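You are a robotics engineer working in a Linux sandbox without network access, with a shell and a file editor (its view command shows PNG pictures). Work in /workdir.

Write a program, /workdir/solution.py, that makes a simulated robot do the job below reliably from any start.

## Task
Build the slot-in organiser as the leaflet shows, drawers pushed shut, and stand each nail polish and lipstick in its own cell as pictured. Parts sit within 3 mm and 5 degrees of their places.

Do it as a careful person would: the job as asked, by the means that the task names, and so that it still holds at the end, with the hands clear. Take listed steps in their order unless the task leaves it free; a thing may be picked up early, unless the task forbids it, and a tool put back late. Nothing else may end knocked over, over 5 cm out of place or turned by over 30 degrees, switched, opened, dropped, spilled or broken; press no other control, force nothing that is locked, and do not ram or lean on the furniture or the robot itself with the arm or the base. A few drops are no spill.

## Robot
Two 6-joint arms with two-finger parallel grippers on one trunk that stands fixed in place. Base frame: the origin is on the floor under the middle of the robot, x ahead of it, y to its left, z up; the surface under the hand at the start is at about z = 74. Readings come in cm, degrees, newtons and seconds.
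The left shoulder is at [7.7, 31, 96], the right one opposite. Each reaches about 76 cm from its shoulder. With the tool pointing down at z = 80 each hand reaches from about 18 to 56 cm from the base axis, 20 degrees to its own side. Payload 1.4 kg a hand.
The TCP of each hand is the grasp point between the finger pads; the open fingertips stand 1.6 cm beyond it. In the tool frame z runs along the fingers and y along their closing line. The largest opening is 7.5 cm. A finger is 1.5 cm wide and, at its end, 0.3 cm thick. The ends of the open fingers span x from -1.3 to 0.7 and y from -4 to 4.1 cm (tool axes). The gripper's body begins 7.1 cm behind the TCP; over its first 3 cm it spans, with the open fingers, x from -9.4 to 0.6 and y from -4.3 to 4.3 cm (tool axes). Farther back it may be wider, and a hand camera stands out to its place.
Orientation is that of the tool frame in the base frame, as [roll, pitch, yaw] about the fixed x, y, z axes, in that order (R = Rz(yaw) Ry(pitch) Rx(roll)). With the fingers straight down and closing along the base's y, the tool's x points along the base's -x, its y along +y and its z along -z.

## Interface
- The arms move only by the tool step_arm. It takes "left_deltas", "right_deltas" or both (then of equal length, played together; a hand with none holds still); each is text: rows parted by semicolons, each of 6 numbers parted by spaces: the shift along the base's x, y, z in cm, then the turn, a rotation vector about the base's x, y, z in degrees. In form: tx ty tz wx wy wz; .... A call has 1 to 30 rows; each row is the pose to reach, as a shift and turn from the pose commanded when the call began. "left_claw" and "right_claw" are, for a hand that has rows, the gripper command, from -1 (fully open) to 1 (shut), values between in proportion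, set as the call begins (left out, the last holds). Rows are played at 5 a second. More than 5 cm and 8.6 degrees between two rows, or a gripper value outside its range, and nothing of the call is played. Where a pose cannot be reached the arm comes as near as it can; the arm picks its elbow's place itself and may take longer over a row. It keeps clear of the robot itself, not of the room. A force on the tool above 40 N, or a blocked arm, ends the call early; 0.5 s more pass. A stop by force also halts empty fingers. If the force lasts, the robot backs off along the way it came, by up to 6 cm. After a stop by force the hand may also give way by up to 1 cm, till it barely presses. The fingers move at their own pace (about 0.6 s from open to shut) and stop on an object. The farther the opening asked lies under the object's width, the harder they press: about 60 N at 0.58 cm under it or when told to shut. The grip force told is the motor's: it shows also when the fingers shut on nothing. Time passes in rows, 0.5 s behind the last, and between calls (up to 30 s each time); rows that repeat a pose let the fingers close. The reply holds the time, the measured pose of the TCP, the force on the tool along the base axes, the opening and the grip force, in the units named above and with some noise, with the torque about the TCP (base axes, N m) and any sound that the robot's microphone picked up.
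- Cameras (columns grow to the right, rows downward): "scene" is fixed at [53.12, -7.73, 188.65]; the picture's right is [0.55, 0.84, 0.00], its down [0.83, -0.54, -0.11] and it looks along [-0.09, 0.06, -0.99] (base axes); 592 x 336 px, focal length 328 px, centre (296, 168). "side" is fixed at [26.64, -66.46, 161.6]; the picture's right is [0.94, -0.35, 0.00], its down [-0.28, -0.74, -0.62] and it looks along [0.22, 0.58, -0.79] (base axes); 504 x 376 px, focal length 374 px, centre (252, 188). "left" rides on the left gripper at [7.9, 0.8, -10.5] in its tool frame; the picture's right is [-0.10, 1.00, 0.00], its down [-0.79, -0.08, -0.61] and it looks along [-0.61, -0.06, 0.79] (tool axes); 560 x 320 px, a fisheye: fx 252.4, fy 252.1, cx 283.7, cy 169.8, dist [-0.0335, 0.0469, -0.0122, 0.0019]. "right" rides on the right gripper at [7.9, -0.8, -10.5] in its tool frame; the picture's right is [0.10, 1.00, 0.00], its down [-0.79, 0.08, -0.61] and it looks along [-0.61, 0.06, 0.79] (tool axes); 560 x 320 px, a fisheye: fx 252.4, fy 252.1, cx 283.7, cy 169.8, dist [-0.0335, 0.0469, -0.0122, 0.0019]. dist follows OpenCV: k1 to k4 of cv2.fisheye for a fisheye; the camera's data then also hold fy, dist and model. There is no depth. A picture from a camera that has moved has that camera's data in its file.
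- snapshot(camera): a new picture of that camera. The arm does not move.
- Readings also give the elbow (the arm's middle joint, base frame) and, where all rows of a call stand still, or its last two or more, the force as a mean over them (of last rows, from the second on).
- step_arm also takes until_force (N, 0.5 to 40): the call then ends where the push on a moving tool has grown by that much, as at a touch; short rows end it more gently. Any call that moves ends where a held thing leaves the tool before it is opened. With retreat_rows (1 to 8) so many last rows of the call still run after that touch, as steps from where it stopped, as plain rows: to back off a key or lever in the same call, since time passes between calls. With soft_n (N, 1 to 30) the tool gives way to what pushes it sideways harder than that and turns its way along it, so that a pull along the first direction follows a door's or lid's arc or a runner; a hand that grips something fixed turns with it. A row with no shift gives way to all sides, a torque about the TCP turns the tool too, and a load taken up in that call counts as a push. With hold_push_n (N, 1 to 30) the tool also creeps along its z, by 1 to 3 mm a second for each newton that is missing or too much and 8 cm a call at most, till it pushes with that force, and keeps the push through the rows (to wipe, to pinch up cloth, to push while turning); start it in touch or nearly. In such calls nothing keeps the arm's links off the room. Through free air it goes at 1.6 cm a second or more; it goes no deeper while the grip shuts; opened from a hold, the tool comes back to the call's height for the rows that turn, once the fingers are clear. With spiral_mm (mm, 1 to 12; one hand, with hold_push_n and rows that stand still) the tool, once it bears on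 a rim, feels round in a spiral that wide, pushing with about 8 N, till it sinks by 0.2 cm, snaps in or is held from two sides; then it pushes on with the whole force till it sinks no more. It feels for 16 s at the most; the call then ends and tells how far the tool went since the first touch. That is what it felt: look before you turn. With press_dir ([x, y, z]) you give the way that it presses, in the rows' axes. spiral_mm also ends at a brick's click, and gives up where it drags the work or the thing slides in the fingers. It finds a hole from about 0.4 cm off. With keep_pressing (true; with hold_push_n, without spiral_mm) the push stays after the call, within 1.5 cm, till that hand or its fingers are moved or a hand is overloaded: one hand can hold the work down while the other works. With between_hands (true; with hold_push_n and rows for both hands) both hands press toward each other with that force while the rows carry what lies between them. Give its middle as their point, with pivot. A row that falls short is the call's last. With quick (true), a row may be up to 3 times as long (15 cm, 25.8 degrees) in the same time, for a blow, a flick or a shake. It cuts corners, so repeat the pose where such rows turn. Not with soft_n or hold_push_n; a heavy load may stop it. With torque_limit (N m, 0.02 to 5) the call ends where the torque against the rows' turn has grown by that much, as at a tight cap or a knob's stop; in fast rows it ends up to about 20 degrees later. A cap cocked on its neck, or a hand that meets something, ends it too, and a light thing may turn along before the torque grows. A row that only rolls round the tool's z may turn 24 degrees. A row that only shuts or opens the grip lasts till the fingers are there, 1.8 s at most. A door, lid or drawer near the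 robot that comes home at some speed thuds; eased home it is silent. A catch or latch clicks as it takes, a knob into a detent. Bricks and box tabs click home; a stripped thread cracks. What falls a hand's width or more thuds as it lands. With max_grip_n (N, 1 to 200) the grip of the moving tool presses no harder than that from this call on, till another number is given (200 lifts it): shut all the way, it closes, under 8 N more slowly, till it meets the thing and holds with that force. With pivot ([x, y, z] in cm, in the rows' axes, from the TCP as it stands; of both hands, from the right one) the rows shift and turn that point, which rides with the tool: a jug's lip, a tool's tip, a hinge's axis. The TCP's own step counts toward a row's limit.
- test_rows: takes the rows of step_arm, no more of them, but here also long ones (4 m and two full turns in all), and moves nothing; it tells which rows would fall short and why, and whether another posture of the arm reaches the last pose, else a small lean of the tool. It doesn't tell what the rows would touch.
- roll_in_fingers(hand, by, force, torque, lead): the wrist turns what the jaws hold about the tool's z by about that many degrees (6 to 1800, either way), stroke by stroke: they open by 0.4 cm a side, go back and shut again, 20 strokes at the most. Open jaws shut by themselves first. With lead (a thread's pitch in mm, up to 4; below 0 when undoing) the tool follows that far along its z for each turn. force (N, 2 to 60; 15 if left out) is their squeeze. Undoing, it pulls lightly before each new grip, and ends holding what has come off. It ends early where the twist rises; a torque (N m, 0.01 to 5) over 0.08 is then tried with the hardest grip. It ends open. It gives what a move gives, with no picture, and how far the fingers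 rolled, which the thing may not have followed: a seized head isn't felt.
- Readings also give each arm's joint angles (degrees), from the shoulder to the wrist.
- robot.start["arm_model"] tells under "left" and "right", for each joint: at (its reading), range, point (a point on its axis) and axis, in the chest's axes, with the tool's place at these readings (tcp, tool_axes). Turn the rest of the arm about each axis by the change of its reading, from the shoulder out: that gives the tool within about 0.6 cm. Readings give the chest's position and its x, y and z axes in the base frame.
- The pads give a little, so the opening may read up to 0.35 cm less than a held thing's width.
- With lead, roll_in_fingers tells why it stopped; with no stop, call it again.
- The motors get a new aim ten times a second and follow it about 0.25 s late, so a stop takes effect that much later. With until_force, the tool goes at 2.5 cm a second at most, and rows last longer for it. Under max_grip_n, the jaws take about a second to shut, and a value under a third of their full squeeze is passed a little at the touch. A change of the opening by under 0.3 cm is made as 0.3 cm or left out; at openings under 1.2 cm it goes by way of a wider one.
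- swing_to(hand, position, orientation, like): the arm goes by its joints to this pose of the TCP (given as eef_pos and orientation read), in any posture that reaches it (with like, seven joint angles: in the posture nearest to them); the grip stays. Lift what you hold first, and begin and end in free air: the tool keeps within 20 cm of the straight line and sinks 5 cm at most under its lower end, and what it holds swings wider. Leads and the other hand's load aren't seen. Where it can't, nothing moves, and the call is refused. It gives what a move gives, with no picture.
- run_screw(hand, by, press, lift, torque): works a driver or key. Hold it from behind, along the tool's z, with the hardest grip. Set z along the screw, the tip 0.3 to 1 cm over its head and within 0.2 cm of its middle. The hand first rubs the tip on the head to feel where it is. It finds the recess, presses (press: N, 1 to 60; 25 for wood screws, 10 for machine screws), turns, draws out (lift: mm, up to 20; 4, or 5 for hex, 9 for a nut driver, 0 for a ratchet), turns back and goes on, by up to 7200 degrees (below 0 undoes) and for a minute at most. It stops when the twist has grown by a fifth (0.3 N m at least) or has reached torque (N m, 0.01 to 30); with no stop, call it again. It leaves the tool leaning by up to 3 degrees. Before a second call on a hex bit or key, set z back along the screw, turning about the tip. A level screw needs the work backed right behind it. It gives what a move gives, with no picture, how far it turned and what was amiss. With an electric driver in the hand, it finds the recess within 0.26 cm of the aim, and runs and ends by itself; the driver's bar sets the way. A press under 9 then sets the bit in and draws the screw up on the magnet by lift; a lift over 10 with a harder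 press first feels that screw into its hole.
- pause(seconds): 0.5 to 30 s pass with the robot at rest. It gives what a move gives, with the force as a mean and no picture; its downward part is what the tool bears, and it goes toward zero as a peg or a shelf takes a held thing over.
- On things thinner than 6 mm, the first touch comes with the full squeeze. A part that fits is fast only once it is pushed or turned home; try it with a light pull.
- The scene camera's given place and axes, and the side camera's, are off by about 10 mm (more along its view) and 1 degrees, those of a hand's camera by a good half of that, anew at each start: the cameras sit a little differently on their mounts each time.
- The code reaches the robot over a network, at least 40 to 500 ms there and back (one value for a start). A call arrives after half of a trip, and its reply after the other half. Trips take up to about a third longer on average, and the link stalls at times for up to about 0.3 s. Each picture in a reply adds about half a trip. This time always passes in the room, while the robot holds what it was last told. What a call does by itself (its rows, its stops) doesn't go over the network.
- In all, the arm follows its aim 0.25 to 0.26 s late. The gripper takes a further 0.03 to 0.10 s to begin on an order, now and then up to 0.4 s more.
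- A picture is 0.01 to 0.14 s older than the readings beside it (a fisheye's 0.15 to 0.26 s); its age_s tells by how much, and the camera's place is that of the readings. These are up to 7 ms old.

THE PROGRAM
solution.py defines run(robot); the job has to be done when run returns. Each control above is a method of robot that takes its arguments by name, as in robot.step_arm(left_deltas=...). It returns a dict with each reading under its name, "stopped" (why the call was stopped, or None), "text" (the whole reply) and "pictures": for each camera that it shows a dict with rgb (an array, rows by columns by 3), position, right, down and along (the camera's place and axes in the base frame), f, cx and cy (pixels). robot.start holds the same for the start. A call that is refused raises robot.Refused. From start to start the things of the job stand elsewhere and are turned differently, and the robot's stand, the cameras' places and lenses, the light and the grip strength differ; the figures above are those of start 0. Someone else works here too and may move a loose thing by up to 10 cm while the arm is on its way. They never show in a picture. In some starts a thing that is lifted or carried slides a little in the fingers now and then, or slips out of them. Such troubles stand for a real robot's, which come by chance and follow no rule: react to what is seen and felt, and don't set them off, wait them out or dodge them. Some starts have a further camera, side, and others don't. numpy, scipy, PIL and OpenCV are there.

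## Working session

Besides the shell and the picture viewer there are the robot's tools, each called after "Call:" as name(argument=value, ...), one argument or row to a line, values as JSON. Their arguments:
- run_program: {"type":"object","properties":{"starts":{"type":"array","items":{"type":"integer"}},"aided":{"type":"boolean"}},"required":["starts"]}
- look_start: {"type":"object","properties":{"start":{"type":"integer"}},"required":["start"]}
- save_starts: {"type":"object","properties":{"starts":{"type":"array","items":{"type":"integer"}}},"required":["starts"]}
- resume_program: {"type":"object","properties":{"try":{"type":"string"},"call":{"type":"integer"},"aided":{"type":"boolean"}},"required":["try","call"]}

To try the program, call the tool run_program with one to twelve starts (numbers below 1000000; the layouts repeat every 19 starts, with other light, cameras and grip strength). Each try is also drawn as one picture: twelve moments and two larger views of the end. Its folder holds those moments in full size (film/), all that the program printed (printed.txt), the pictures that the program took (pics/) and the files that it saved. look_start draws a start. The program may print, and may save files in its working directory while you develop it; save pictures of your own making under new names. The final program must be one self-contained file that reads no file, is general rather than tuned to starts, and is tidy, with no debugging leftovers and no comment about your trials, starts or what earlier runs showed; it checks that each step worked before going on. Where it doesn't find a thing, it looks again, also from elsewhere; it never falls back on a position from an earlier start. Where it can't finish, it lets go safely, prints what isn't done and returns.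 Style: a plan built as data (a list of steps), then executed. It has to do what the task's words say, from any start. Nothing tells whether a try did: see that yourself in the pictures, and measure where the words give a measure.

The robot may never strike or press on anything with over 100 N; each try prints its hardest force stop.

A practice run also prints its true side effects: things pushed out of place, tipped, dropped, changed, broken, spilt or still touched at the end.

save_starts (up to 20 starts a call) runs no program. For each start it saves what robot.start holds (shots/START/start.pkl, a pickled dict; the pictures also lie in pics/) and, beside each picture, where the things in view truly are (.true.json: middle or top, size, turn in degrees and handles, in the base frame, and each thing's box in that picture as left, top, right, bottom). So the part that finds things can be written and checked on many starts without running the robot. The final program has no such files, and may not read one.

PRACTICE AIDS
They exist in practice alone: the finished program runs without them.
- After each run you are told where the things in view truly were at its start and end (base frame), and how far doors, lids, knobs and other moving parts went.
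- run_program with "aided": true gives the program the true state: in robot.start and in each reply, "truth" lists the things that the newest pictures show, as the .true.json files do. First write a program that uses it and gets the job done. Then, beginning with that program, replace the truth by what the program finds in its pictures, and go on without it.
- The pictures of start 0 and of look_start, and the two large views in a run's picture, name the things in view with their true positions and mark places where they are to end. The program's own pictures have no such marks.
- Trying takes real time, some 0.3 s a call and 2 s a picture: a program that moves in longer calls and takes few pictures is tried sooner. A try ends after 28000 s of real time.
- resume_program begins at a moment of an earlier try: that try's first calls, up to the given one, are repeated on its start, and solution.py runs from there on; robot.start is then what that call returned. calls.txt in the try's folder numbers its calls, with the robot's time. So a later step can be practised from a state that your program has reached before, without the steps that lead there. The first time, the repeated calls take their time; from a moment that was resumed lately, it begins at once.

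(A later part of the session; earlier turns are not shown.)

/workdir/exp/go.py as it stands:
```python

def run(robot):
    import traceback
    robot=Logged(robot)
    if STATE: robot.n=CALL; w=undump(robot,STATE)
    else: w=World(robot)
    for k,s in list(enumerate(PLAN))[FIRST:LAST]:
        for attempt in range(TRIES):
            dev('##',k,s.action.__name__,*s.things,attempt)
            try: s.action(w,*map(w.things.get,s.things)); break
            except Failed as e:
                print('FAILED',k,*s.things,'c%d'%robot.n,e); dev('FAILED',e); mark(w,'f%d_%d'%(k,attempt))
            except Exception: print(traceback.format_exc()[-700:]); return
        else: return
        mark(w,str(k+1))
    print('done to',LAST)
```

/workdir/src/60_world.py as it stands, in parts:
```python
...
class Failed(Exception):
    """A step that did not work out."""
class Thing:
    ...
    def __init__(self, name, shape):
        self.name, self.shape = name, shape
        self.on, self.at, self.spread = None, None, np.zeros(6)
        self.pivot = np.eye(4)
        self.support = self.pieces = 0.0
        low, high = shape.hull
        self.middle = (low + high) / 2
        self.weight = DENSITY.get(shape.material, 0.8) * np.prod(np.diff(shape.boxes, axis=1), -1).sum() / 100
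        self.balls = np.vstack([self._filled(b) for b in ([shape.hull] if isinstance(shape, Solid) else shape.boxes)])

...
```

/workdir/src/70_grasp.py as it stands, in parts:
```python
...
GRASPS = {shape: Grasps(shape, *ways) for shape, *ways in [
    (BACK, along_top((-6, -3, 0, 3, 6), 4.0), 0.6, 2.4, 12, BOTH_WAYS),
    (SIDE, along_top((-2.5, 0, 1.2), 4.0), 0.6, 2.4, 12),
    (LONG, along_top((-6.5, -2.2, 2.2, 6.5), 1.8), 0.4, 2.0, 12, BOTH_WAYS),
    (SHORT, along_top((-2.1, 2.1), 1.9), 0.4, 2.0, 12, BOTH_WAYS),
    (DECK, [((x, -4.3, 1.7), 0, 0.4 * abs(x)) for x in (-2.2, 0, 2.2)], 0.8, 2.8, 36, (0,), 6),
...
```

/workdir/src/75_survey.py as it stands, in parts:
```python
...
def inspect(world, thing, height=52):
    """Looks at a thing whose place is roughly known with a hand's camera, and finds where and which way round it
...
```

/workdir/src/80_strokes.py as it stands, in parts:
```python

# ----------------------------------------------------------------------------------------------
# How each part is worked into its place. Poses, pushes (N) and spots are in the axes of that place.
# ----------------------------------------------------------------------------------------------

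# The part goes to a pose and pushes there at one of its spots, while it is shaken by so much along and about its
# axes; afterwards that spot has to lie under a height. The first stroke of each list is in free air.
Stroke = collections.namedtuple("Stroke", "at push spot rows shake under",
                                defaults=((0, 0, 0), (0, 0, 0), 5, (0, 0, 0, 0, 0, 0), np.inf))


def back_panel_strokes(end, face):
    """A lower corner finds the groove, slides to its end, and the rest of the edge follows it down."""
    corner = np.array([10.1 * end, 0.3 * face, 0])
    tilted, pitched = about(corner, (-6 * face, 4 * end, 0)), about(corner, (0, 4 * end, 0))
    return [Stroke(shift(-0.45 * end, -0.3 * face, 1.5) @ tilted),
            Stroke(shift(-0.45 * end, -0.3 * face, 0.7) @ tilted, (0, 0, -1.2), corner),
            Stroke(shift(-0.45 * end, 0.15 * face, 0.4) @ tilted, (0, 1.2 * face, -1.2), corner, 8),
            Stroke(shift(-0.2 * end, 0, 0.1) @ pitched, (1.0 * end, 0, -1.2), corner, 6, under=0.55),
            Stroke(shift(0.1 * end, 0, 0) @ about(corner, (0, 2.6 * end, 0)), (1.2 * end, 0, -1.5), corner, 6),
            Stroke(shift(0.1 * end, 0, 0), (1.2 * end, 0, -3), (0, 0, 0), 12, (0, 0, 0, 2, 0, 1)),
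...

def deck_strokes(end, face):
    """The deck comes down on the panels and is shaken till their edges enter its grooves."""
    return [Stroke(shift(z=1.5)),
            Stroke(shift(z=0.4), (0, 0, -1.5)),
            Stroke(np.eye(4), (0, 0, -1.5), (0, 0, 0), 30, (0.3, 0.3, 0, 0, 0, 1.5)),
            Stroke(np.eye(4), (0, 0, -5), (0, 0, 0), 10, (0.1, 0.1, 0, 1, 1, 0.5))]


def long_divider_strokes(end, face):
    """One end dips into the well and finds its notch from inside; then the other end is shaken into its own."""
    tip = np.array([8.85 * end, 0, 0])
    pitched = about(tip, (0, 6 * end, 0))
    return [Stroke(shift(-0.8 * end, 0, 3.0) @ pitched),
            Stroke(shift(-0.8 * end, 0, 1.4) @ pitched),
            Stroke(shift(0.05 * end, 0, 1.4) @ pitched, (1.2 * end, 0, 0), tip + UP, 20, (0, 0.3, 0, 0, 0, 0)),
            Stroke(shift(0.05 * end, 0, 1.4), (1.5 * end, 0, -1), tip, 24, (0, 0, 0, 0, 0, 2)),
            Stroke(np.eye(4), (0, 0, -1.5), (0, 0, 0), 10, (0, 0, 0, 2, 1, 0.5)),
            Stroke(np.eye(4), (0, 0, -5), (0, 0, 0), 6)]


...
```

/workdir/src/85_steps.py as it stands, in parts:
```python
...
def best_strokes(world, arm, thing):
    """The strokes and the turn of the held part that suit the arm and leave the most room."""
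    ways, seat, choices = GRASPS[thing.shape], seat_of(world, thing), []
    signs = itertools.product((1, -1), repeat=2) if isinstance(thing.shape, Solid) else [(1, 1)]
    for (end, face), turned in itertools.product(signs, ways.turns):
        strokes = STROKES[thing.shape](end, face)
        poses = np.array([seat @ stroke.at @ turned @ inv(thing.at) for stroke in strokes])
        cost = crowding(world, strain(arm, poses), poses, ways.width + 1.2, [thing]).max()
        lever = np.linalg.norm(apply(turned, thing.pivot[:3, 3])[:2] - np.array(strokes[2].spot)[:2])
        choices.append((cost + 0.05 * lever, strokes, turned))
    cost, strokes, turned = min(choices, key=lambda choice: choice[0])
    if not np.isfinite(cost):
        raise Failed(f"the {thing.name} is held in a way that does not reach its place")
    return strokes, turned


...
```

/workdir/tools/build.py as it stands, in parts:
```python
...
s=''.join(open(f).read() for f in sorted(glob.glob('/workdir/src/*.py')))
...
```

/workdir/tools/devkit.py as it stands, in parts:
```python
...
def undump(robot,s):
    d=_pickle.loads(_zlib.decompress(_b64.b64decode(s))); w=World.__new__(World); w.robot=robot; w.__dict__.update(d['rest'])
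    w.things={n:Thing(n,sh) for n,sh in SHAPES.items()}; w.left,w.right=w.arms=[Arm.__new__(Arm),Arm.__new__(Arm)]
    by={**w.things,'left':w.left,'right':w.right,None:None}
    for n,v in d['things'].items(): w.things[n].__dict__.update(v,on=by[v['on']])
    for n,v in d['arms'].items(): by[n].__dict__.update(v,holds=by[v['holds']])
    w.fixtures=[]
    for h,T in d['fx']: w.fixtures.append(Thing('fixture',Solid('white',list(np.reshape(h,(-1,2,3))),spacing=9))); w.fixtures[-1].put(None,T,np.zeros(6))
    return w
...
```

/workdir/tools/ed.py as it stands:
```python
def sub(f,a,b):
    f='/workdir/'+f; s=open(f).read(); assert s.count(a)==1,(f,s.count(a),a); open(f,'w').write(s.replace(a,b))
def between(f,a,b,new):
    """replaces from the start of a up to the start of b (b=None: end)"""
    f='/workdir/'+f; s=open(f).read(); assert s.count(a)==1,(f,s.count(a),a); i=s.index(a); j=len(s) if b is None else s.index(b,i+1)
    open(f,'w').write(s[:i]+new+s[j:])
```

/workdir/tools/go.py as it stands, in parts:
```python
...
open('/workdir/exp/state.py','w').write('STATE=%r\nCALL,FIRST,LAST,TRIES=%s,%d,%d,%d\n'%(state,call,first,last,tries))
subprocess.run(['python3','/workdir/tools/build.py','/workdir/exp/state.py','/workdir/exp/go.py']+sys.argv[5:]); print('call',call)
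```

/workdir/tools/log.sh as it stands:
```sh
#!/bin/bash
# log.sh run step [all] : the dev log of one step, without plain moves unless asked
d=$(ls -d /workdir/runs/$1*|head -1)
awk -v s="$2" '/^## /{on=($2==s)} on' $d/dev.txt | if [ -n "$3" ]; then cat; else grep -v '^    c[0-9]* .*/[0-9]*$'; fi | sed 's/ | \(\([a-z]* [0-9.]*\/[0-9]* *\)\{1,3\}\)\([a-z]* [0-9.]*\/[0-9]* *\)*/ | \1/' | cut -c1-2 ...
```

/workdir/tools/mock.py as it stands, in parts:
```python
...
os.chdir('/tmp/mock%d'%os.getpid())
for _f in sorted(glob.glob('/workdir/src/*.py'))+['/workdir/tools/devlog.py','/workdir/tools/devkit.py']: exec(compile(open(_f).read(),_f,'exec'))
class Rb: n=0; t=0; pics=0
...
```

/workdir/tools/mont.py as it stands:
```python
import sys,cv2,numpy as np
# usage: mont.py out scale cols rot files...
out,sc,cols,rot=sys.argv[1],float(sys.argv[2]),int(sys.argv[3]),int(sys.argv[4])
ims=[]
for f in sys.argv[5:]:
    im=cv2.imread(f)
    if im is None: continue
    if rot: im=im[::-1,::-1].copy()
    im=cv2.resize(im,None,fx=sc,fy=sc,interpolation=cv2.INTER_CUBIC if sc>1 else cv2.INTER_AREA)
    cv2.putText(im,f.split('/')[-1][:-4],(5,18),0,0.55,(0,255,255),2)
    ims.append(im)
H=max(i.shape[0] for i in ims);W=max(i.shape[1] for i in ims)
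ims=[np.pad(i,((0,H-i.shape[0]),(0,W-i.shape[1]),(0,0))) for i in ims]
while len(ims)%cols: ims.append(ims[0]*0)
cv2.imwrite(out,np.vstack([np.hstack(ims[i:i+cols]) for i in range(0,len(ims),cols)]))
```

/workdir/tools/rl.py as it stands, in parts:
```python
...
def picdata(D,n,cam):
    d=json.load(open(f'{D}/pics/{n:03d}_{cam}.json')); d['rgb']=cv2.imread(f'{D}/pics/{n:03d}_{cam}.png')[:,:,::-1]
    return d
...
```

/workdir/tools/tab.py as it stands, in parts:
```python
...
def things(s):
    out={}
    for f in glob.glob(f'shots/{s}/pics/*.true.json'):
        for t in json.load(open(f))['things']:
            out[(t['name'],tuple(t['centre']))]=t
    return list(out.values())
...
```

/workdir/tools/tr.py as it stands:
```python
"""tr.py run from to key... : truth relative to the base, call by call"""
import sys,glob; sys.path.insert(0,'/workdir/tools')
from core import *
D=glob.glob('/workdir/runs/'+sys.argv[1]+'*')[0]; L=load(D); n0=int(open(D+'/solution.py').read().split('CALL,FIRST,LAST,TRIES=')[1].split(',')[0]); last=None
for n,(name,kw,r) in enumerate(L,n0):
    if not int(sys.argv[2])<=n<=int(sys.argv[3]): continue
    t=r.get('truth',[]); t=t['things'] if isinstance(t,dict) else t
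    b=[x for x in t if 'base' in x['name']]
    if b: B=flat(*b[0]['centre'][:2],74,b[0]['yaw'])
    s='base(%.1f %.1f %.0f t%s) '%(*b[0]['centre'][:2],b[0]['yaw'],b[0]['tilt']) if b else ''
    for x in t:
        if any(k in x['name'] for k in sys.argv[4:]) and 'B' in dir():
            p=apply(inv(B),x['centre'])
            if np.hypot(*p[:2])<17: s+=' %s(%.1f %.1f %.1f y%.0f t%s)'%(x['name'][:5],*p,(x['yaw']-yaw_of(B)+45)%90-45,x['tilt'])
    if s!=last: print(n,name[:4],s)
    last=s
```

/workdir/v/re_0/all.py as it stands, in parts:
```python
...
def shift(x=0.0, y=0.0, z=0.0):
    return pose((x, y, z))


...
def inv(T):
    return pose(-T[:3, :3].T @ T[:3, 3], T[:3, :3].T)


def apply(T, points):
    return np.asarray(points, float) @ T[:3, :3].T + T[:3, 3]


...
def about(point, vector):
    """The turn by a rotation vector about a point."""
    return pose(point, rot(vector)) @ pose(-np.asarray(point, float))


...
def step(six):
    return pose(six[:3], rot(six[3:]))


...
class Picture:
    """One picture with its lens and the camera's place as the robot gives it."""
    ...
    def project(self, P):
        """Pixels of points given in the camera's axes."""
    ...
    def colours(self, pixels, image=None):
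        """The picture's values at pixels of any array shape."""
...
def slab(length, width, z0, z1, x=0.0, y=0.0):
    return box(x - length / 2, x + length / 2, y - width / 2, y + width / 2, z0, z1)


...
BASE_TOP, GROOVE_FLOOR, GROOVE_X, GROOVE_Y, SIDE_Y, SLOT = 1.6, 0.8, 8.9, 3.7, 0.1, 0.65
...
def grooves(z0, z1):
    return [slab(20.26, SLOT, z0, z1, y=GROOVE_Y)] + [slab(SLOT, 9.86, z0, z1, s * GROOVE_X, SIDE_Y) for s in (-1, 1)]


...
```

View /workdir/v/a.png

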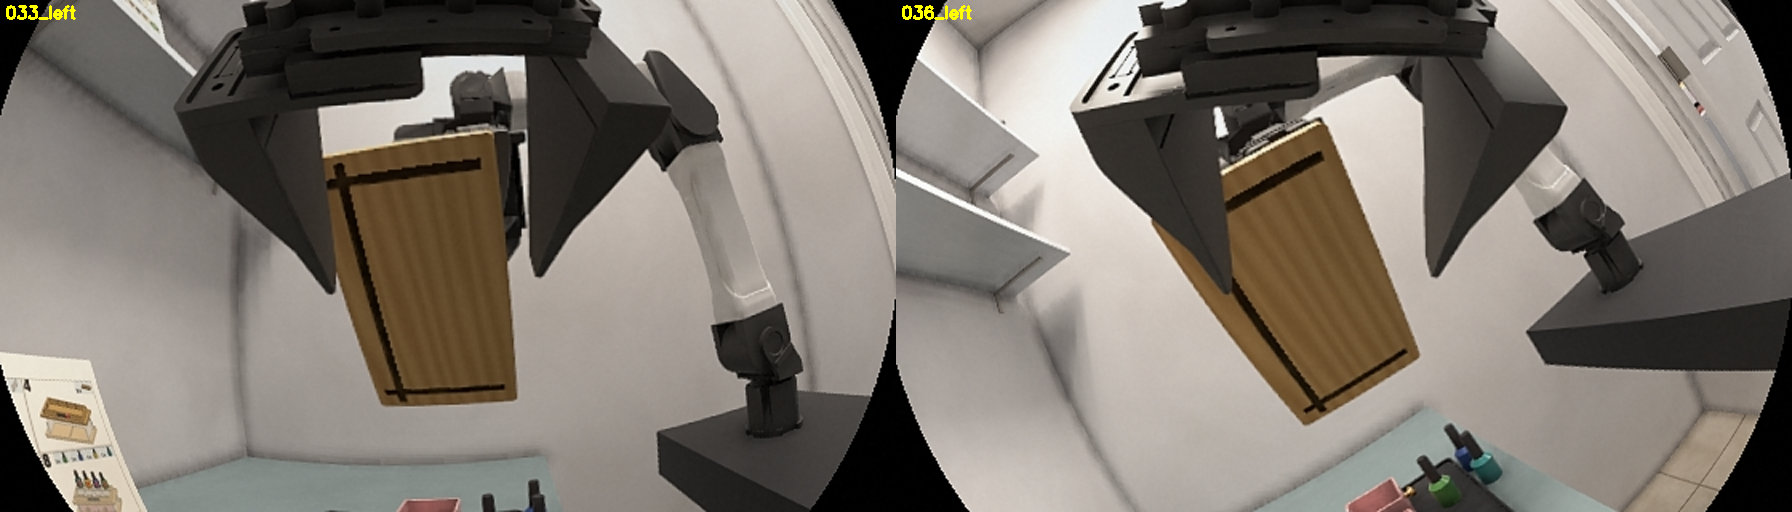

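```bash
cd /workdir && cat > /tmp/q.py <<'E'
import sys; sys.path.insert(0,'/workdir/tools')
from core import *
D='/workdir/runs/018_start0'; p=Picture(picdata(D,33,'left'))
# corners from the shown (rotated, x1.6) picture
c=np.array([(495,131),(517,400),(383,406)],float); 
pix=lambda q:p.size-1-((np.array(q,float)+.5)/1.6-.5)
from scipy.optimize import least_squares
pts=np.array([(-10.7,-5.8,0),(10.7,-5.8,0),(10.7,5.8,0),(-8.9,3.7,0),(8.9,3.7,0)]); px=pix([(496,130),(518,401),(382,407),(343,181),(399,392)])
best=min((least_squares(lambda x:(p.project(apply(step(x),pts*s))-px).ravel(),np.r_[0,0,22,np.random.randn(3)*80]) for s in ([1,1,1],) for _ in range(30)),key=lambda r:r.cost+1e3*(apply(inv(step(r.x)),[0,0,0])[2]>0))
print(best.cost, apply(inv(step(best.x)),[0,0,0]))
sx=1
if apply(inv(step(best.x)),[0,0,0])[2]>0 or best.cost>20:
    best=min((least_squares(lambda x:(p.project(apply(step(x),pts*[-1,1,1]))-px).ravel(),np.r_[0,0,22,np.random.randn(3)*80]) for _ in range(30)),key=lambda r:r.cost); print(best.cost, apply(inv(step(best.x)),[0,0,0]))
T=step(best.x); s=50
X,Y=np.meshgrid(np.arange(-12,12,1/s),np.arange(7,-7,-1/s)); im=p.colours(p.project(apply(T,np.stack([X,Y,0*X],-1))))
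im=np.clip(im*1.7,0,255).astype(np.uint8)[:,:,::-1].copy()
for b in grooves(0,1)+[slab(21.4,11.6,0,1)]: cv2.rectangle(im,(int((b[0,0]+12)*s),int((7-b[0,1])*s)),(int((b[1,0]+12)*s),int((7-b[1,1])*s)),(0,255,0),1)
cv2.imwrite('/workdir/v/a.png',im)
E
python3 /tmp/q.py
```

```text
0.4768996378294388 [-14.392  -5.197 -22.716]
```

View /workdir/v/a.png

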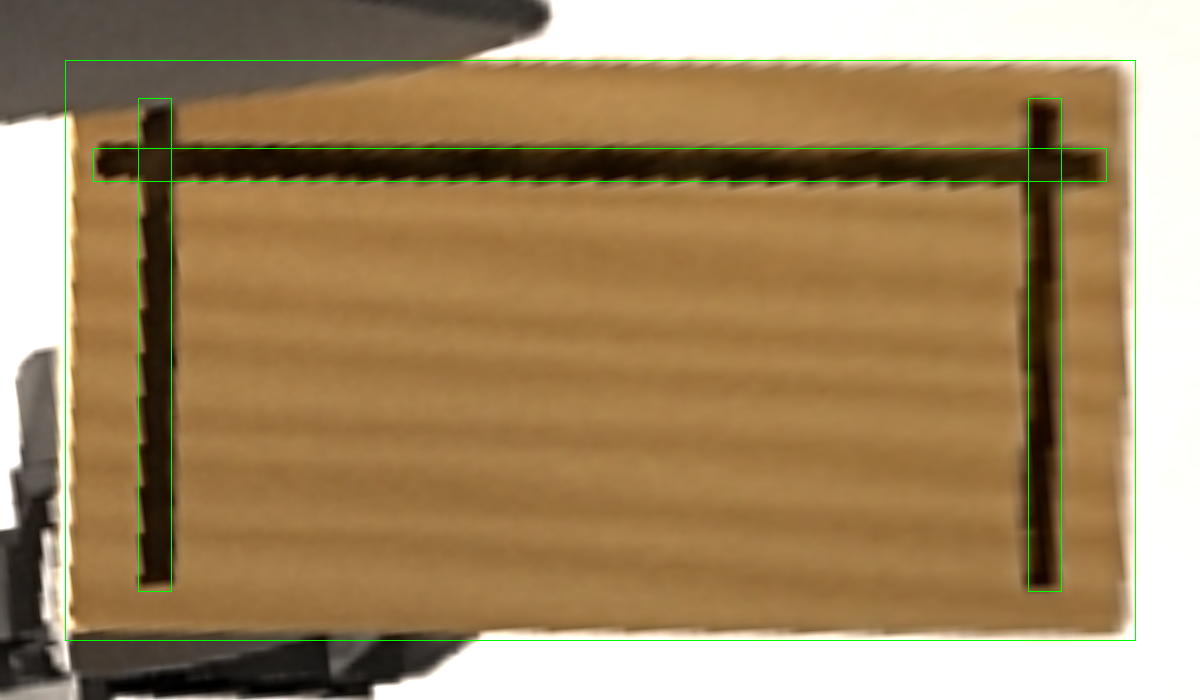

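```bash
cd /workdir && python3 - <<'E'
import sys; sys.path.insert(0,'tools')
from ed import *
between('src/80_strokes.py','def deck_strokes','def long_divider_strokes','''def deck_strokes(end, face):
    """The front tips of the side panels find their grooves one after the other, and the grooves' ends; then the
    deck comes down on the back panel."""
    tip, front = np.array([GROOVE_X * end, -4.4, 0]), np.array([0, -4.4, 0])
    tilted, pitched = about(tip, (4, 4 * end, 0)), about(front, (4, 0, 0))
    return [Stroke(shift(0.3 * end, -0.5, 1.3) @ tilted),
            Stroke(shift(0.3 * end, -0.5, 0.45) @ tilted, (0, 0, -1.2), tip),
            Stroke(shift(-0.25 * end, -0.5, 0.3) @ tilted, (-1.2 * end, 0, -1.2), tip, 10),
            Stroke(shift(0, -0.5, 0.15) @ pitched, (0, 0, -1.5), front, 20, (0.2, 0, 0, 0, 0, 0)),
            Stroke(shift(0, 0.1, 0.1) @ pitched, (0, 1.2, -1.2), front, 10),
            Stroke(np.eye(4), (0, 0.5, -2), (0, 2, 0), 24, (0, 0.2, 0, 0, 0, 0.7)),
            Stroke(np.eye(4), (0, 0, -5), (0, 1, 0), 10, (0.1, 0.1, 0, 1, 0.7, 0.4))]


''')
sub('src/60_world.py','        self.support = self.pieces = 0.0\n','        self.support, self.pieces, self.attempts = 0.0, 0.0, 0\n')
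sub('src/85_steps.py','''    cost, strokes, turned = min(choices, key=lambda choice: choice[0])
    if not np.isfinite(cost):
        raise Failed(f"the {thing.name} is held in a way that does not reach its place")
    return strokes, turned
''','''    choices = sorted((choice for choice in choices if np.isfinite(choice[0])), key=lambda choice: choice[0])
    if not choices:
        raise Failed(f"the {thing.name} is held in a way that does not reach its place")
    choices = [choice for choice in choices if np.allclose(choice[2], choices[0][2])]
    thing.attempts += 1
    return choices[(thing.attempts - 1) % len(choices)][1:]
''')
sub('tools/devkit.py',"w.things[n].__dict__.update(v,on=by[v['on']])","w.things[n].__dict__.update(v,on=by[v['on']])")
sub('exp/go.py','''            try: s.action(w,*map(w.things.get,s.things)); break
            except Failed as e:
''','''            try:
                if attempt: regroup(w,trouble)
                s.action(w,*map(w.things.get,s.things)); break
            except Failed as e:
                trouble=e
''')
open('src/88_recover.py','w').write('''

# ----------------------------------------------------------------------------------------------
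# Getting over troubles
# ----------------------------------------------------------------------------------------------


def regroup(world, trouble):
    """Brings what is known of the room up to date after a step has failed."""
    for arm in world.arms:
        if arm.holds and arm.opening < GRASPS[arm.holds.shape].width / 2:
            raise Failed("dropped")
    if isinstance(trouble, Lost):
        thing = trouble.thing
        while isinstance(thing.on, Thing):
            thing = thing.on
        if thing.on is None:
            inspect(world, thing) or inspect(world, thing, 35)
''')
E
python3 tools/go.py 99 3; python3 tools/mock.py st/0/s.txt
```

```text
2379 lines
call 0
0 calls 289 pics 163 t 933 cpu 26 1:site(38,0|-90) pull 6.0 | 3:l:redlip l:rac <HAND -0.5@drag>
```

Call:
run_program(
  starts=[0,3],
  aided=true,
)

```text
start 0: the program ran to its end; ended at 508 s after 257 calls; force stops 0; side effects: none; picture: runs/019_start0/film.png
truly, at the start (base frame, cm): organiser base middle [51.7, -5.2, 75.0], turned 14.0 degrees; back panel middle [63.7, 26.5, 77.5], turned -90.0 degrees; side panel middle [59.3, 32.8, 77.5], turned -90.0 degrees; side panel middle [59.3, 20.2, 77.5], turned -90.0 degrees; small drawer middle [47.7, -30.5, 76.7], turned -90.0 degrees; small drawer middle [47.7, -42.5, 76.7], turned -90.0 degrees; top deck middle [60.5, -36.5, 76.2], turned -90.0 degrees; long divider middle [54.9, 26.5, 76.0], turned -90.0 degrees; short divider middle [50.7, 32.5, 76.0], turned -90.0 degrees; short divider middle [50.7, 20.5, 76.0], turned -90.0 degrees; short divider middle [46.5, 26.5, 76.0], turned -90.0 degrees; teal nail polish middle [33.6, -36.9, 78.0], turned 130.0 degrees; yellow nail polish middle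 [41.2, -21.6, 78.0], turned -24.0 degrees; blue nail polish middle [33.9, -42.9, 78.0], turned -93.0 degrees; green nail polish middle [39.7, -37.6, 78.5], turned -81.0 degrees; red lipstick middle [55.0, 12.0, 77.7], turned 39.0 degrees
truly, at the end (base frame, cm): organiser base middle [41.9, -1.6, 75.0], turned -100.0 degrees; back panel middle [45.5, -2.2, 77.8], turned 80.0 degrees; side panel middle [43.5, 7.2, 77.8], turned -10.0 degrees; side panel middle [40.4, -10.4, 77.8], turned -10.0 degrees; small drawer middle [47.7, -30.5, 76.7], turned -90.0 degrees; small drawer middle [41.2, 3.0, 77.8], turned -100.0 degrees; top deck middle [41.9, -1.5, 81.9], turned -100.0 degrees; long divider middle [50.0, 26.5, 76.0], turned -90.0 degrees; short divider middle [45.8, 32.4, 76.0], turned -90.0 degrees; short divider middle [45.9, 20.4, 76.0], turned -90.0 degrees; short divider middle [41.6, 26.4, 76.0], turned -90.0 degrees; teal nail polish middle [33.6, -36.9, 78.0], turned 130.0 degrees; yellow nail polish middle [41.2, -21.6, 78.0], turned -24.0 degrees; blue nail polish middle [33.9, -42.9, 78.0], turned -93.0 degrees; green nail polish middle [39.7, -37.6, 78.5], turned -81.0 degrees; red lipstick middle [51.3, 8.8, 77.7], turned 39.0 degrees
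FAILED 8 first drawer c213 the base is not where it was
FAILED 9 first drawer c248 the first drawer is not where it was
FAILED 9 first drawer c253 the first drawer is not where it was
FAILED 9 first drawer c257 the first drawer is not where it was

start 3: the program ran to its end; ended at 285 s after 114 calls; force stops 0; side effects: org side2 is still touched; picture: runs/019_start3/film.png
truly, at the start (base frame, cm): organiser base middle [50.3, -9.8, 75.0], turned -174.0 degrees; back panel middle [58.7, 21.5, 77.5], turned -90.0 degrees; side panel middle [54.3, 27.8, 77.5], turned -90.0 degrees; side panel middle [54.3, 15.2, 77.5], turned -90.0 degrees; small drawer middle [43.4, -37.1, 76.7], turned -94.0 degrees; small drawer middle [42.6, -49.1, 76.7], turned -94.0 degrees; top deck middle [55.7, -43.9, 76.2], turned -94.0 degrees; long divider middle [49.9, 21.5, 76.0], turned -90.0 degrees; short divider middle [45.7, 27.5, 76.0], turned -90.0 degrees; short divider middle [45.7, 15.5, 76.0], turned -90.0 degrees; short divider middle [41.5, 21.5, 76.0], turned -90.0 degrees; teal nail polish middle [29.1, -27.4, 78.0], turned 18.0 degrees; yellow nail polish middle [35.0, -33.8, 78.5], turned -94.0 degrees; blue nail polish middle [32.4, -47.1, 78.5], turned 71.0 degrees; green nail polish middle [34.6, -39.6, 78.5], turned -94.0 degrees; red lipstick middle [63.9, 29.0, 77.7], turned 162.0 degrees
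truly, at the end (base frame, cm): organiser base middle [34.5, -5.7, 75.0], turned -92.0 degrees; back panel middle [38.2, -5.8, 77.8], turned 88.0 degrees; side panel middle [34.8, 3.2, 77.8], turned -2.0 degrees; side panel middle [54.0, 15.1, 78.9], turned -90.0 degrees; small drawer middle [43.4, -37.1, 76.7], turned -94.0 degrees; small drawer middle [42.6, -49.1, 76.7], turned -94.0 degrees; top deck middle [55.7, -43.9, 76.2], turned -94.0 degrees; long divider middle [49.9, 21.5, 76.0], turned -90.0 degrees; short divider middle [45.7, 27.5, 76.0], turned -90.0 degrees; short divider middle [45.7, 15.5, 76.0], turned -90.0 degrees; short divider middle [41.5, 21.5, 76.0], turned -90.0 degrees; teal nail polish middle [29.1, -27.4, 78.0], turned 18.0 degrees; yellow nail polish middle [35.0, -33.8, 78.5], turned -94.0 degrees; blue nail polish middle [32.4, -47.1, 78.5], turned 71.0 degrees; green nail polish middle [34.6, -39.6, 78.5], turned -94.0 degrees; red lipstick middle [63.9, 29.0, 77.7], turned 162.0 degrees
FAILED 2 base c15 the base is not where it was
FAILED 6 right side c103 the right side is not where it was
FAILED 6 right side c114 the right side is held in a way that does not reach its place
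FAILED 6 right side c114 the right side is held in a way that does not reach its place
```

```bash
cd /workdir; python3 tools/tr.py 019_start0 165 260 deck drawer; tools/log.sh 019_start0 8 | grep -v truth; tools/log.sh 019_start0 9 all | head -20
```

```text
165 step base(38.3 -1.0 -88 t0)  top d(0.6 -0.4 10.4 y0 t6)
168 step base(38.3 -1.0 -88 t0)  top d(0.5 -0.6 10.3 y0 t6)
171 step base(38.3 -1.0 -88 t0)  top d(0.4 -0.6 9.3 y0 t6)
172 step base(38.3 -1.0 -88 t0)  top d(-0.0 -0.5 9.1 y0 t6)
173 step base(38.3 -1.0 -88 t0)  top d(0.1 -0.6 8.3 y0 t5)
174 step base(38.3 -1.0 -88 t0)  top d(0.1 -0.0 8.4 y0 t5)
175 step base(38.3 -1.0 -88 t0)  top d(0.1 -0.0 7.9 y0 t1)
176 step base(38.3 -1.0 -88 t0)  top d(0.1 -0.1 7.9 y0 t0)
180 step base(38.3 -1.0 -88 t0)  top d(0.1 -0.0 7.9 y0 t0)
191 step base(38.3 -1.0 -88 t0)  small(-4.2 -10.3 8.1 y1 t16) top d(-0.1 0.0 7.9 y0 t0)
192 step base(38.3 -1.0 -88 t0)  small(-4.2 -10.3 8.1 y1 t16) top d(-0.1 0.1 7.9 y0 t0)
193 step base(38.3 -1.0 -88 t0)  small(-4.2 -10.4 8.1 y1 t16) top d(-0.1 0.1 7.9 y0 t0)
195 snap base(38.3 -1.0 -88 t0)  small(-4.2 -10.4 8.1 y1 t17) top d(-0.1 0.1 7.9 y0 t0)
196 step base(38.3 -1.0 -88 t0)  small(-4.3 -10.8 7.4 y-1 t24) top d(-0.1 0.1 7.9 y0 t0)
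199 step base(38.3 -1.0 -88 t0)  small(-4.5 -11.0 6.8 y-2 t29) top d(-0.1 0.1 7.9 y-1 t0)
202 step base(38.3 -1.0 -88 t0)  small(-4.6 -10.9 6.7 y-2 t29) top d(-0.1 0.0 7.9 y-1 t0)
205 step base(38.3 -1.0 -88 t0)  small(-4.6 -10.9 6.5 y-1 t32) top d(-0.1 0.0 7.9 y-1 t0)
206 step base(38.5 -1.0 -89 t0)  small(-4.3 -11.8 1.8 y0 t8) top d(-0.1 0.1 7.9 y0 t0)
207 step base(38.5 -1.0 -89 t0)  small(-4.5 -11.2 2.2 y1 t1) top d(-0.1 0.1 7.9 y0 t0)
208 step base(38.5 -1.0 -89 t0)  small(-4.6 -10.7 2.3 y1 t1) top d(-0.1 0.1 7.9 y0 t0)
209 step base(41.9 -1.6 -100 t0)  small(-3.5 -11.3 2.4 y11 t2) top d(-0.1 -0.0 7.9 y0 t0)
212 step base(41.9 -1.6 -100 t0)  small(-3.5 -11.4 2.3 y11 t2) top d(-0.1 -0.0 7.9 y0 t0)
213 step base(41.9 -1.6 -100 t0)  small(-2.6 -15.8 2.2 y11 t3) top d(-0.1 -0.0 7.9 y0 t0)
217 step base(41.9 -1.6 -100 t0)  small(-3.3 -11.7 3.9 y0 t6) top d(-0.1 -0.0 7.9 y0 t0)
221 step base(41.9 -1.6 -100 t0)  small(-3.8 -12.3 3.3 y0 t6) top d(-0.1 -0.0 7.9 y0 t0)
224 step base(41.9 -1.6 -100 t0)  small(-4.2 -12.2 3.5 y0 t6) top d(-0.1 -0.0 7.9 y0 t0)
227 step base(41.9 -1.6 -100 t0)  small(-4.5 -12.2 3.7 y0 t6) top d(-0.1 -0.0 7.9 y0 t0)
230 step base(41.9 -1.6 -100 t0)  small(-4.5 -10.7 3.6 y0 t6) top d(-0.1 -0.0 7.9 y0 t0)
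231 step base(41.9 -1.6 -100 t0)  small(-4.5 -10.6 3.3 y0 t6) top d(-0.1 -0.0 7.9 y0 t0)
232 step base(41.9 -1.6 -100 t0)  small(-4.6 -9.8 3.7 y0 t2) top d(-0.1 -0.0 7.9 y0 t0)
233 step base(41.9 -1.6 -100 t0)  small(-4.4 -8.5 3.7 y0 t1) top d(-0.1 -0.0 7.9 y0 t0)
234 step base(41.9 -1.6 -100 t0)  small(-4.5 -4.3 3.8 y0 t1) top d(-0.1 -0.0 7.9 y0 t0)
238 step base(41.9 -1.6 -100 t0)  small(-4.5 -4.3 3.8 y0 t0) top d(-0.1 -0.0 7.9 y0 t0)
246 step base(41.9 -1.6 -100 t0)  small(-4.4 -1.5 3.8 y0 t0) top d(-0.1 -0.0 7.9 y0 t0)
## 8 fit_in first drawer 0
  L183 0.3s r[-1.14 -0.20 -0.13 0.9 -1.1 0.8] | firdra 0.89/186 tra 0.79/88 grepol 0.68/63 
  L186 0.3s r[-0.08 0.00 -0.02 -0.1 -0.2 0.0] | firdra 0.95/194 tra 0.79/86 grepol 0.70/23 
  L195 0.4s r[0.48 -0.91 0.03 1.4 2.1 -0.6] l[-0.04 -0.03 -0.29 -0.2 -0.3 0.5] | firdra 0.53/232 bas 0.62/83 bacpan 0.25/4 grip[-0.23 0.10 0.39 2.3 4.7 1.2]
  L198 0.4s r[0.09 -0.08 -0.01 0.1 0.0 -0.1] l[0.03 0.03 -0.03 0.0 0.0 0.0] | firdra 0.49/227 bas 0.58/83 bacpan 0.51/3 grip[-0.08 0.10 1.22 2.2 2.8 1.2]
  L201 0.4s r[0.04 0.00 0.02 -0.1 0.0 0.0] l[0.01 0.01 -0.02 0.0 -0.0 -0.0] | firdra 0.37/232 bas 0.50/82 bacpan 0.41/3 grip[-0.06 0.10 1.56 2.2 3.2 0.8]
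  L204 0.4s r[0.04 -0.03 0.02 -0.0 0.0 0.1] l[0.02 0.01 -0.01 0.0 -0.0 0.0] | firdra 0.26/222 bas 0.49/75 bacpan 0.56/3 grip[-0.48 -0.10 -0.13 0.6 0.2 -0.8]
   stroke spot [0.24 -9.14 1.54] want [0.00 -8.97 -0.06] rot [10.2 -1.0 -0.7] want [6.0 0.0 0.0]
    c206 t410 r n6 at[22.4 4.0 78.5] off[-1.02 -0.24 -1.02 -1.1 -0.9 -0.3] F[-2 1 2] w0.23/60 heard: thud
   stroke spot [0.32 -9.84 -0.93] want [0.00 -8.90 -0.05] rot [7.0 -1.1 -0.2] want [6.0 0.0 0.0]
   stroke spot [0.18 -9.43 -1.07] want [0.00 -8.60 -0.05] rot [0.5 -0.7 0.3] want [0.0 0.0 0.0]
   stroke spot [0.10 -8.85 -1.05] want [0.00 -7.40 -0.05] rot [-0.6 -0.4 -0.1] want [0.0 0.0 0.0]
   stroke spot [-0.04 -5.15 -1.02] want [0.00 -3.20 0.00] rot [-1.6 -0.2 -0.5] want [0.0 0.0 0.0]
  L211 0.4s r[-0.04 0.08 0.08 0.0 0.1 -0.1] l[-0.01 0.01 0.04 -0.0 -0.1 -0.1] | firdra 0.90/97 bas 0.06/89 bacpan 0.00/3 grip[-0.21 -0.02 -0.22 0.1 1.2 0.2]
FAILED the base is not where it was
== f8_0 call 213 cpu 33
## 8 fit_in first drawer 1
  find base 0.91 [42.8 -1.6 74.0] yaw -100 tilt 0
  L215 0.2s l[0.17 -0.22 0.02 0.3 0.3 -0.2] | bas 0.20/69 dec 0.13/202 bacpan 0.00/4
  L215 0.2s l[0.22 0.00 -0.23 0.9 1.0 -0.2] | bas 0.47/67 dec 0.64/230 bacpan 0.00/4
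  L220 0.4s r[-0.20 0.07 0.23 -0.2 -0.3 -0.5] l[0.34 0.41 0.99 0.7 1.1 1.2] | firdra 0.77/227 bas 0.65/80 bacpan 1.00/7 grip[0.04 0.00 -0.00 -0.3 -0.5 0.1]
  L223 0.4s r[0.42 -0.07 0.00 -0.1 -0.1 0.0] l[-0.12 -0.02 -0.03 -0.0 0.0 0.2] | firdra 0.81/228 bas 0.67/89 bacpan 1.00/7 grip[0.00 -0.02 0.01 -0.2 0.0 0.1]
  L226 0.4s r[0.04 -0.01 0.02 -0.0 -0.1 -0.1] l[-0.01 0.01 -0.01 0.0 0.0 0.0] | firdra 0.63/228 bas 0.67/86 bacpan 1.00/7 grip[0.00 -0.01 0.00 -0.1 -0.0 0.0]
  L229 0.4s r[-0.01 0.05 0.01 -0.0 -0.1 -0.1] l[0.00 -0.01 0.01 0.0 0.0 0.0] | firdra 0.82/228 bas 0.65/85 bacpan 0.99/7 grip[0.00 0.00 -0.00 0.1 -0.0 -0.0]
   stroke spot [-0.11 -9.03 -0.11] want [0.00 -8.97 -0.06] rot [5.8 -0.2 0.3] want [6.0 0.0 0.0]
   stroke spot [-0.09 -8.87 0.01] want [0.00 -8.90 -0.05] rot [5.7 0.1 0.2] want [6.0 0.0 0.0]
   stroke spot [0.01 -8.38 -0.09] want [0.00 -8.60 -0.05] rot [0.4 -0.1 0.1] want [0.0 0.0 0.0]
   stroke spot [0.13 -6.99 -0.00] want [0.00 -7.40 -0.05] rot [0.4 -0.1 -0.1] want [0.0 0.0 0.0]
   stroke spot [0.01 -2.82 0.10] want [0.00 -3.20 0.00] rot [0.5 -0.0 -0.1] want [0.0 0.0 0.0]
  L236 0.4s r[-0.16 0.06 -0.04 -0.4 -0.5 -0.3] l[-0.01 0.00 0.01 -0.0 0.0 0.0] | firdra 0.90/54 bas 0.64/45 bacpan 0.99/7 grip[-0.00 -0.02 0.03 -0.0 0.1 0.1]
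== 9 call 239 cpu 37
## 9 push_shut first drawer 0
    c240 t476 l n22 at[20.9 42.7 103.0] off[-0.04 0.12 -0.04 0.1 -0.0 0.1] F[0 -0 0] w7.45/0
    c241 t479 r n12 at[29.0 6.1 83.1] off[-0.00 0.14 0.05 0.2 0.1 0.0] F[0 -0 0] w1.52/0
  L242 0.2s r[0.24 -0.07 0.11 0.4 1.4 -0.5] | bas 0.75/26 firdra 0.96/72 dec 0.85/270 
     truth bas err[-0.59 0.12 -0.00] yaw -99.9/-100 tilt 0.2/0 firdra err[-0.53 0.08 -0.01] yaw -100.0/-100 tilt 0.2/0
    c243 t481 r n4 at[29.0 6.0 83.0] off[0.01 0.05 -0.12 -0.1 0.2 0.0] F[0 -1 0] w0.00/45
    c244 t483 r n10 at[30.7 5.9 79.2] off[0.04 0.05 0.08 -0.2 -0.1 -0.1] F[1 1 0] w0.00/45
  L245 0.2s r[-0.11 0.06 -0.01 0.1 0.2 -0.0] | bas 0.66/28 firdra 0.96/90 dec 0.83/259 
     truth bas err[-0.54 0.09 0.00] yaw -100.0/-100 tilt 0.2/0 firdra err[-0.44 0.11 0.01] yaw -100.1/-100 tilt 0.2/0
    c246 t488 r n21 at[34.7 4.8 79.2] off[-0.13 -0.08 0.03 -0.4 -0.1 -0.2] F[-1 -1 0] w0.00/45
    c247 t491 r n9 at[32.2 5.3 80.1] off[0.01 -0.05 -0.11 -0.2 0.1 -0.1] F[1 1 -0] w0.00/45
  L248 0.2s r[0.03 -0.01 0.08 0.0 0.1 0.1] | bas 0.67/79 dec 0.86/304 lefsid 0.28/19 
     truth bas err[-0.63 0.19 0.01] yaw -99.8/-100 tilt 0.2/0 firdra err[-0.66 0.18 0.01] yaw -99.8/-100 tilt 0.2/0
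FAILED the first drawer is not where it was
== f9_0 call 248 cpu 38
## 9 push_shut first drawer 1
    c249 t494 r n12 at[34.3 -6.8 93.5] off[0.05 0.01 -0.14 -0.2 -0.0 0.0] F[0 0 0] w0.00/45
    c250 t496 r n2 at[34.3 -6.8 93.6] off[-0.00 -0.00 -0.09 0.0 0.1 -0.2] F[-0 -1 0] w7.49/0
  find base 0.80 [41.0 -3.2 74.0] yaw -103 tilt 0
  L251 0.2s r[-0.09 0.03 -0.27 0.3 -1.4 -0.0] | bas 0.64/49 dec 0.80/255
```

```bash
cd /workdir && tools/log.sh 019_start0 8 all | sed -n '2,32p' | cut -c1-170; python3 tools/mont.py v/a.png 0.55 3 0 runs/019_start0/L0{186,195,204}.jpg
```

```text
    c182 t372 r n22 at[45.0 -42.0 85.4] off[0.02 -0.14 0.00 -0.3 0.2 0.1] F[0 0 0] w1.98/0
  L183 0.3s r[-1.14 -0.20 -0.13 0.9 -1.1 0.8] | firdra 0.89/186 tra 0.79/88 grepol 0.68/63 
     truth firdra err[-0.35 0.27 -0.06] yaw -90.6/-90 tilt 0.0/0
    c184 t373 r n2 at[45.0 -42.0 85.2] off[-0.01 -0.12 -0.20 -0.3 0.2 0.2] F[1 1 0] w2.36/0
    c185 t376 r n10 at[44.6 -43.1 81.2] off[-0.01 -0.11 -0.09 0.2 -0.1 0.3] F[-0 0 -0] w2.36/0
  L186 0.3s r[-0.08 0.00 -0.02 -0.1 -0.2 0.0] | firdra 0.95/194 tra 0.79/86 grepol 0.70/23 
     truth firdra err[-0.35 0.26 -0.04] yaw -90.7/-90 tilt 0.0/0
    c187 t378 r n8 at[44.5 -43.1 79.3] off[0.06 -0.01 0.06 0.3 -0.0 0.3] F[0 0 1] w2.36/0
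    c188 t380 r n4 at[44.6 -43.1 79.7] off[0.16 -0.08 0.47 -0.1 -0.6 0.2] F[-1 0 6] w0.23/60
    c189 t382 r n9 at[44.7 -43.2 81.4] off[0.02 -0.08 -0.09 -0.1 0.1 0.2] F[0 0 -2] w0.23/60
    c190 t387 l n15 at[20.9 42.5 102.9] off[-0.09 0.00 -0.20 -0.4 -0.0 0.0] F[0 0 -0] w7.45/0
    c191 t394 r n30 at[23.6 3.4 83.9] off[0.34 0.39 2.76 1.0 -2.8 -0.0] F[-5 -2 10] w0.30/61
    c192 t394 r n1 at[23.6 3.4 83.9] off[0.34 0.39 2.75 1.0 -2.9 -0.0] F[-6 0 10] w0.30/60
    c193 t399 l n20 at[19.6 22.8 95.0] off[0.15 0.01 0.07 -0.0 -0.4 -0.1] F[1 0 0] w7.45/0
  L195 0.4s r[0.48 -0.91 0.03 1.4 2.1 -0.6] l[-0.04 -0.03 -0.29 -0.2 -0.3 0.5] | firdra 0.53/232 bas 0.62/83 bacpan 0.25/4 grip[-0.23 0.10 0.39 2.3 4.7 1.2]
     truth firdra err[-0.67 0.32 0.13] yaw -85.9/-87 tilt 12.9/17 bas err[-0.61 0.37 -0.04] yaw -89.0/-88 tilt 0.4/0
    c196 t402 r n9 at[23.0 3.8 82.7] off[0.81 -0.15 2.45 -0.7 -4.3 -0.7] F[-4 -3 9] w0.46/60
  L198 0.4s r[0.09 -0.08 -0.01 0.1 0.0 -0.1] l[0.03 0.03 -0.03 0.0 0.0 0.0] | firdra 0.49/227 bas 0.58/83 bacpan 0.51/3 grip[-0.08 0.10 1.22 2.2 2.8 1.2]
     truth firdra err[-0.88 0.31 0.54] yaw -87.7/-89 tilt 12.4/24 bas err[-0.63 0.38 -0.04] yaw -89.0/-88 tilt 0.4/0
    c199 t404 r n4 at[22.8 4.0 81.8] off[0.70 0.02 1.60 -0.4 -4.7 -1.4] F[-3 -1 10] w0.61/60
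  L201 0.4s r[0.04 0.00 0.02 -0.1 0.0 0.0] l[0.01 0.01 -0.02 0.0 -0.0 -0.0] | firdra 0.37/232 bas 0.50/82 bacpan 0.41/3 grip[-0.06 0.10 1.56 2.2 3.2 0.8]
     truth firdra err[-0.94 0.27 0.59] yaw -88.8/-90 tilt 13.0/29 bas err[-0.63 0.40 -0.03] yaw -89.0/-88 tilt 0.3/0
    c202 t406 r n4 at[22.6 4.1 81.7] off[0.56 0.04 1.48 -0.4 -4.9 -1.3] F[-2 -2 10] w0.61/60
  L204 0.4s r[0.04 -0.03 0.02 -0.0 0.0 0.1] l[0.02 0.01 -0.01 0.0 -0.0 0.0] | firdra 0.26/222 bas 0.49/75 bacpan 0.56/3 grip[-0.48 -0.10 -0.13 0.6 0.2 -0.8]
     truth firdra err[-0.83 0.78 -1.09] yaw -91.0/-90 tilt 11.3/29 bas err[-0.64 0.42 -0.03] yaw -89.1/-88 tilt 0.3/0
    c205 t408 r n6 at[22.9 4.1 81.3] off[-0.50 -0.13 1.32 -1.0 -4.1 -0.9] F[-5 -3 10] w0.68/60
   stroke spot [0.24 -9.14 1.54] want [0.00 -8.97 -0.06] rot [10.2 -1.0 -0.7] want [6.0 0.0 0.0]
    c206 t410 r n6 at[22.4 4.0 78.5] off[-1.02 -0.24 -1.02 -1.1 -0.9 -0.3] F[-2 1 2] w0.23/60 heard: thud
   stroke spot [0.32 -9.84 -0.93] want [0.00 -8.90 -0.05] rot [7.0 -1.1 -0.2] want [6.0 0.0 0.0]
    c207 t412 r n6 at[23.4 4.0 79.3] off[-0.89 -0.18 -1.08 -0.7 -0.4 0.3] F[-1 -1 0] w0.23/60
   stroke spot [0.18 -9.43 -1.07] want [0.00 -8.60 -0.05] rot [0.5 -0.7 0.3] want [0.0 0.0 0.0]
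```

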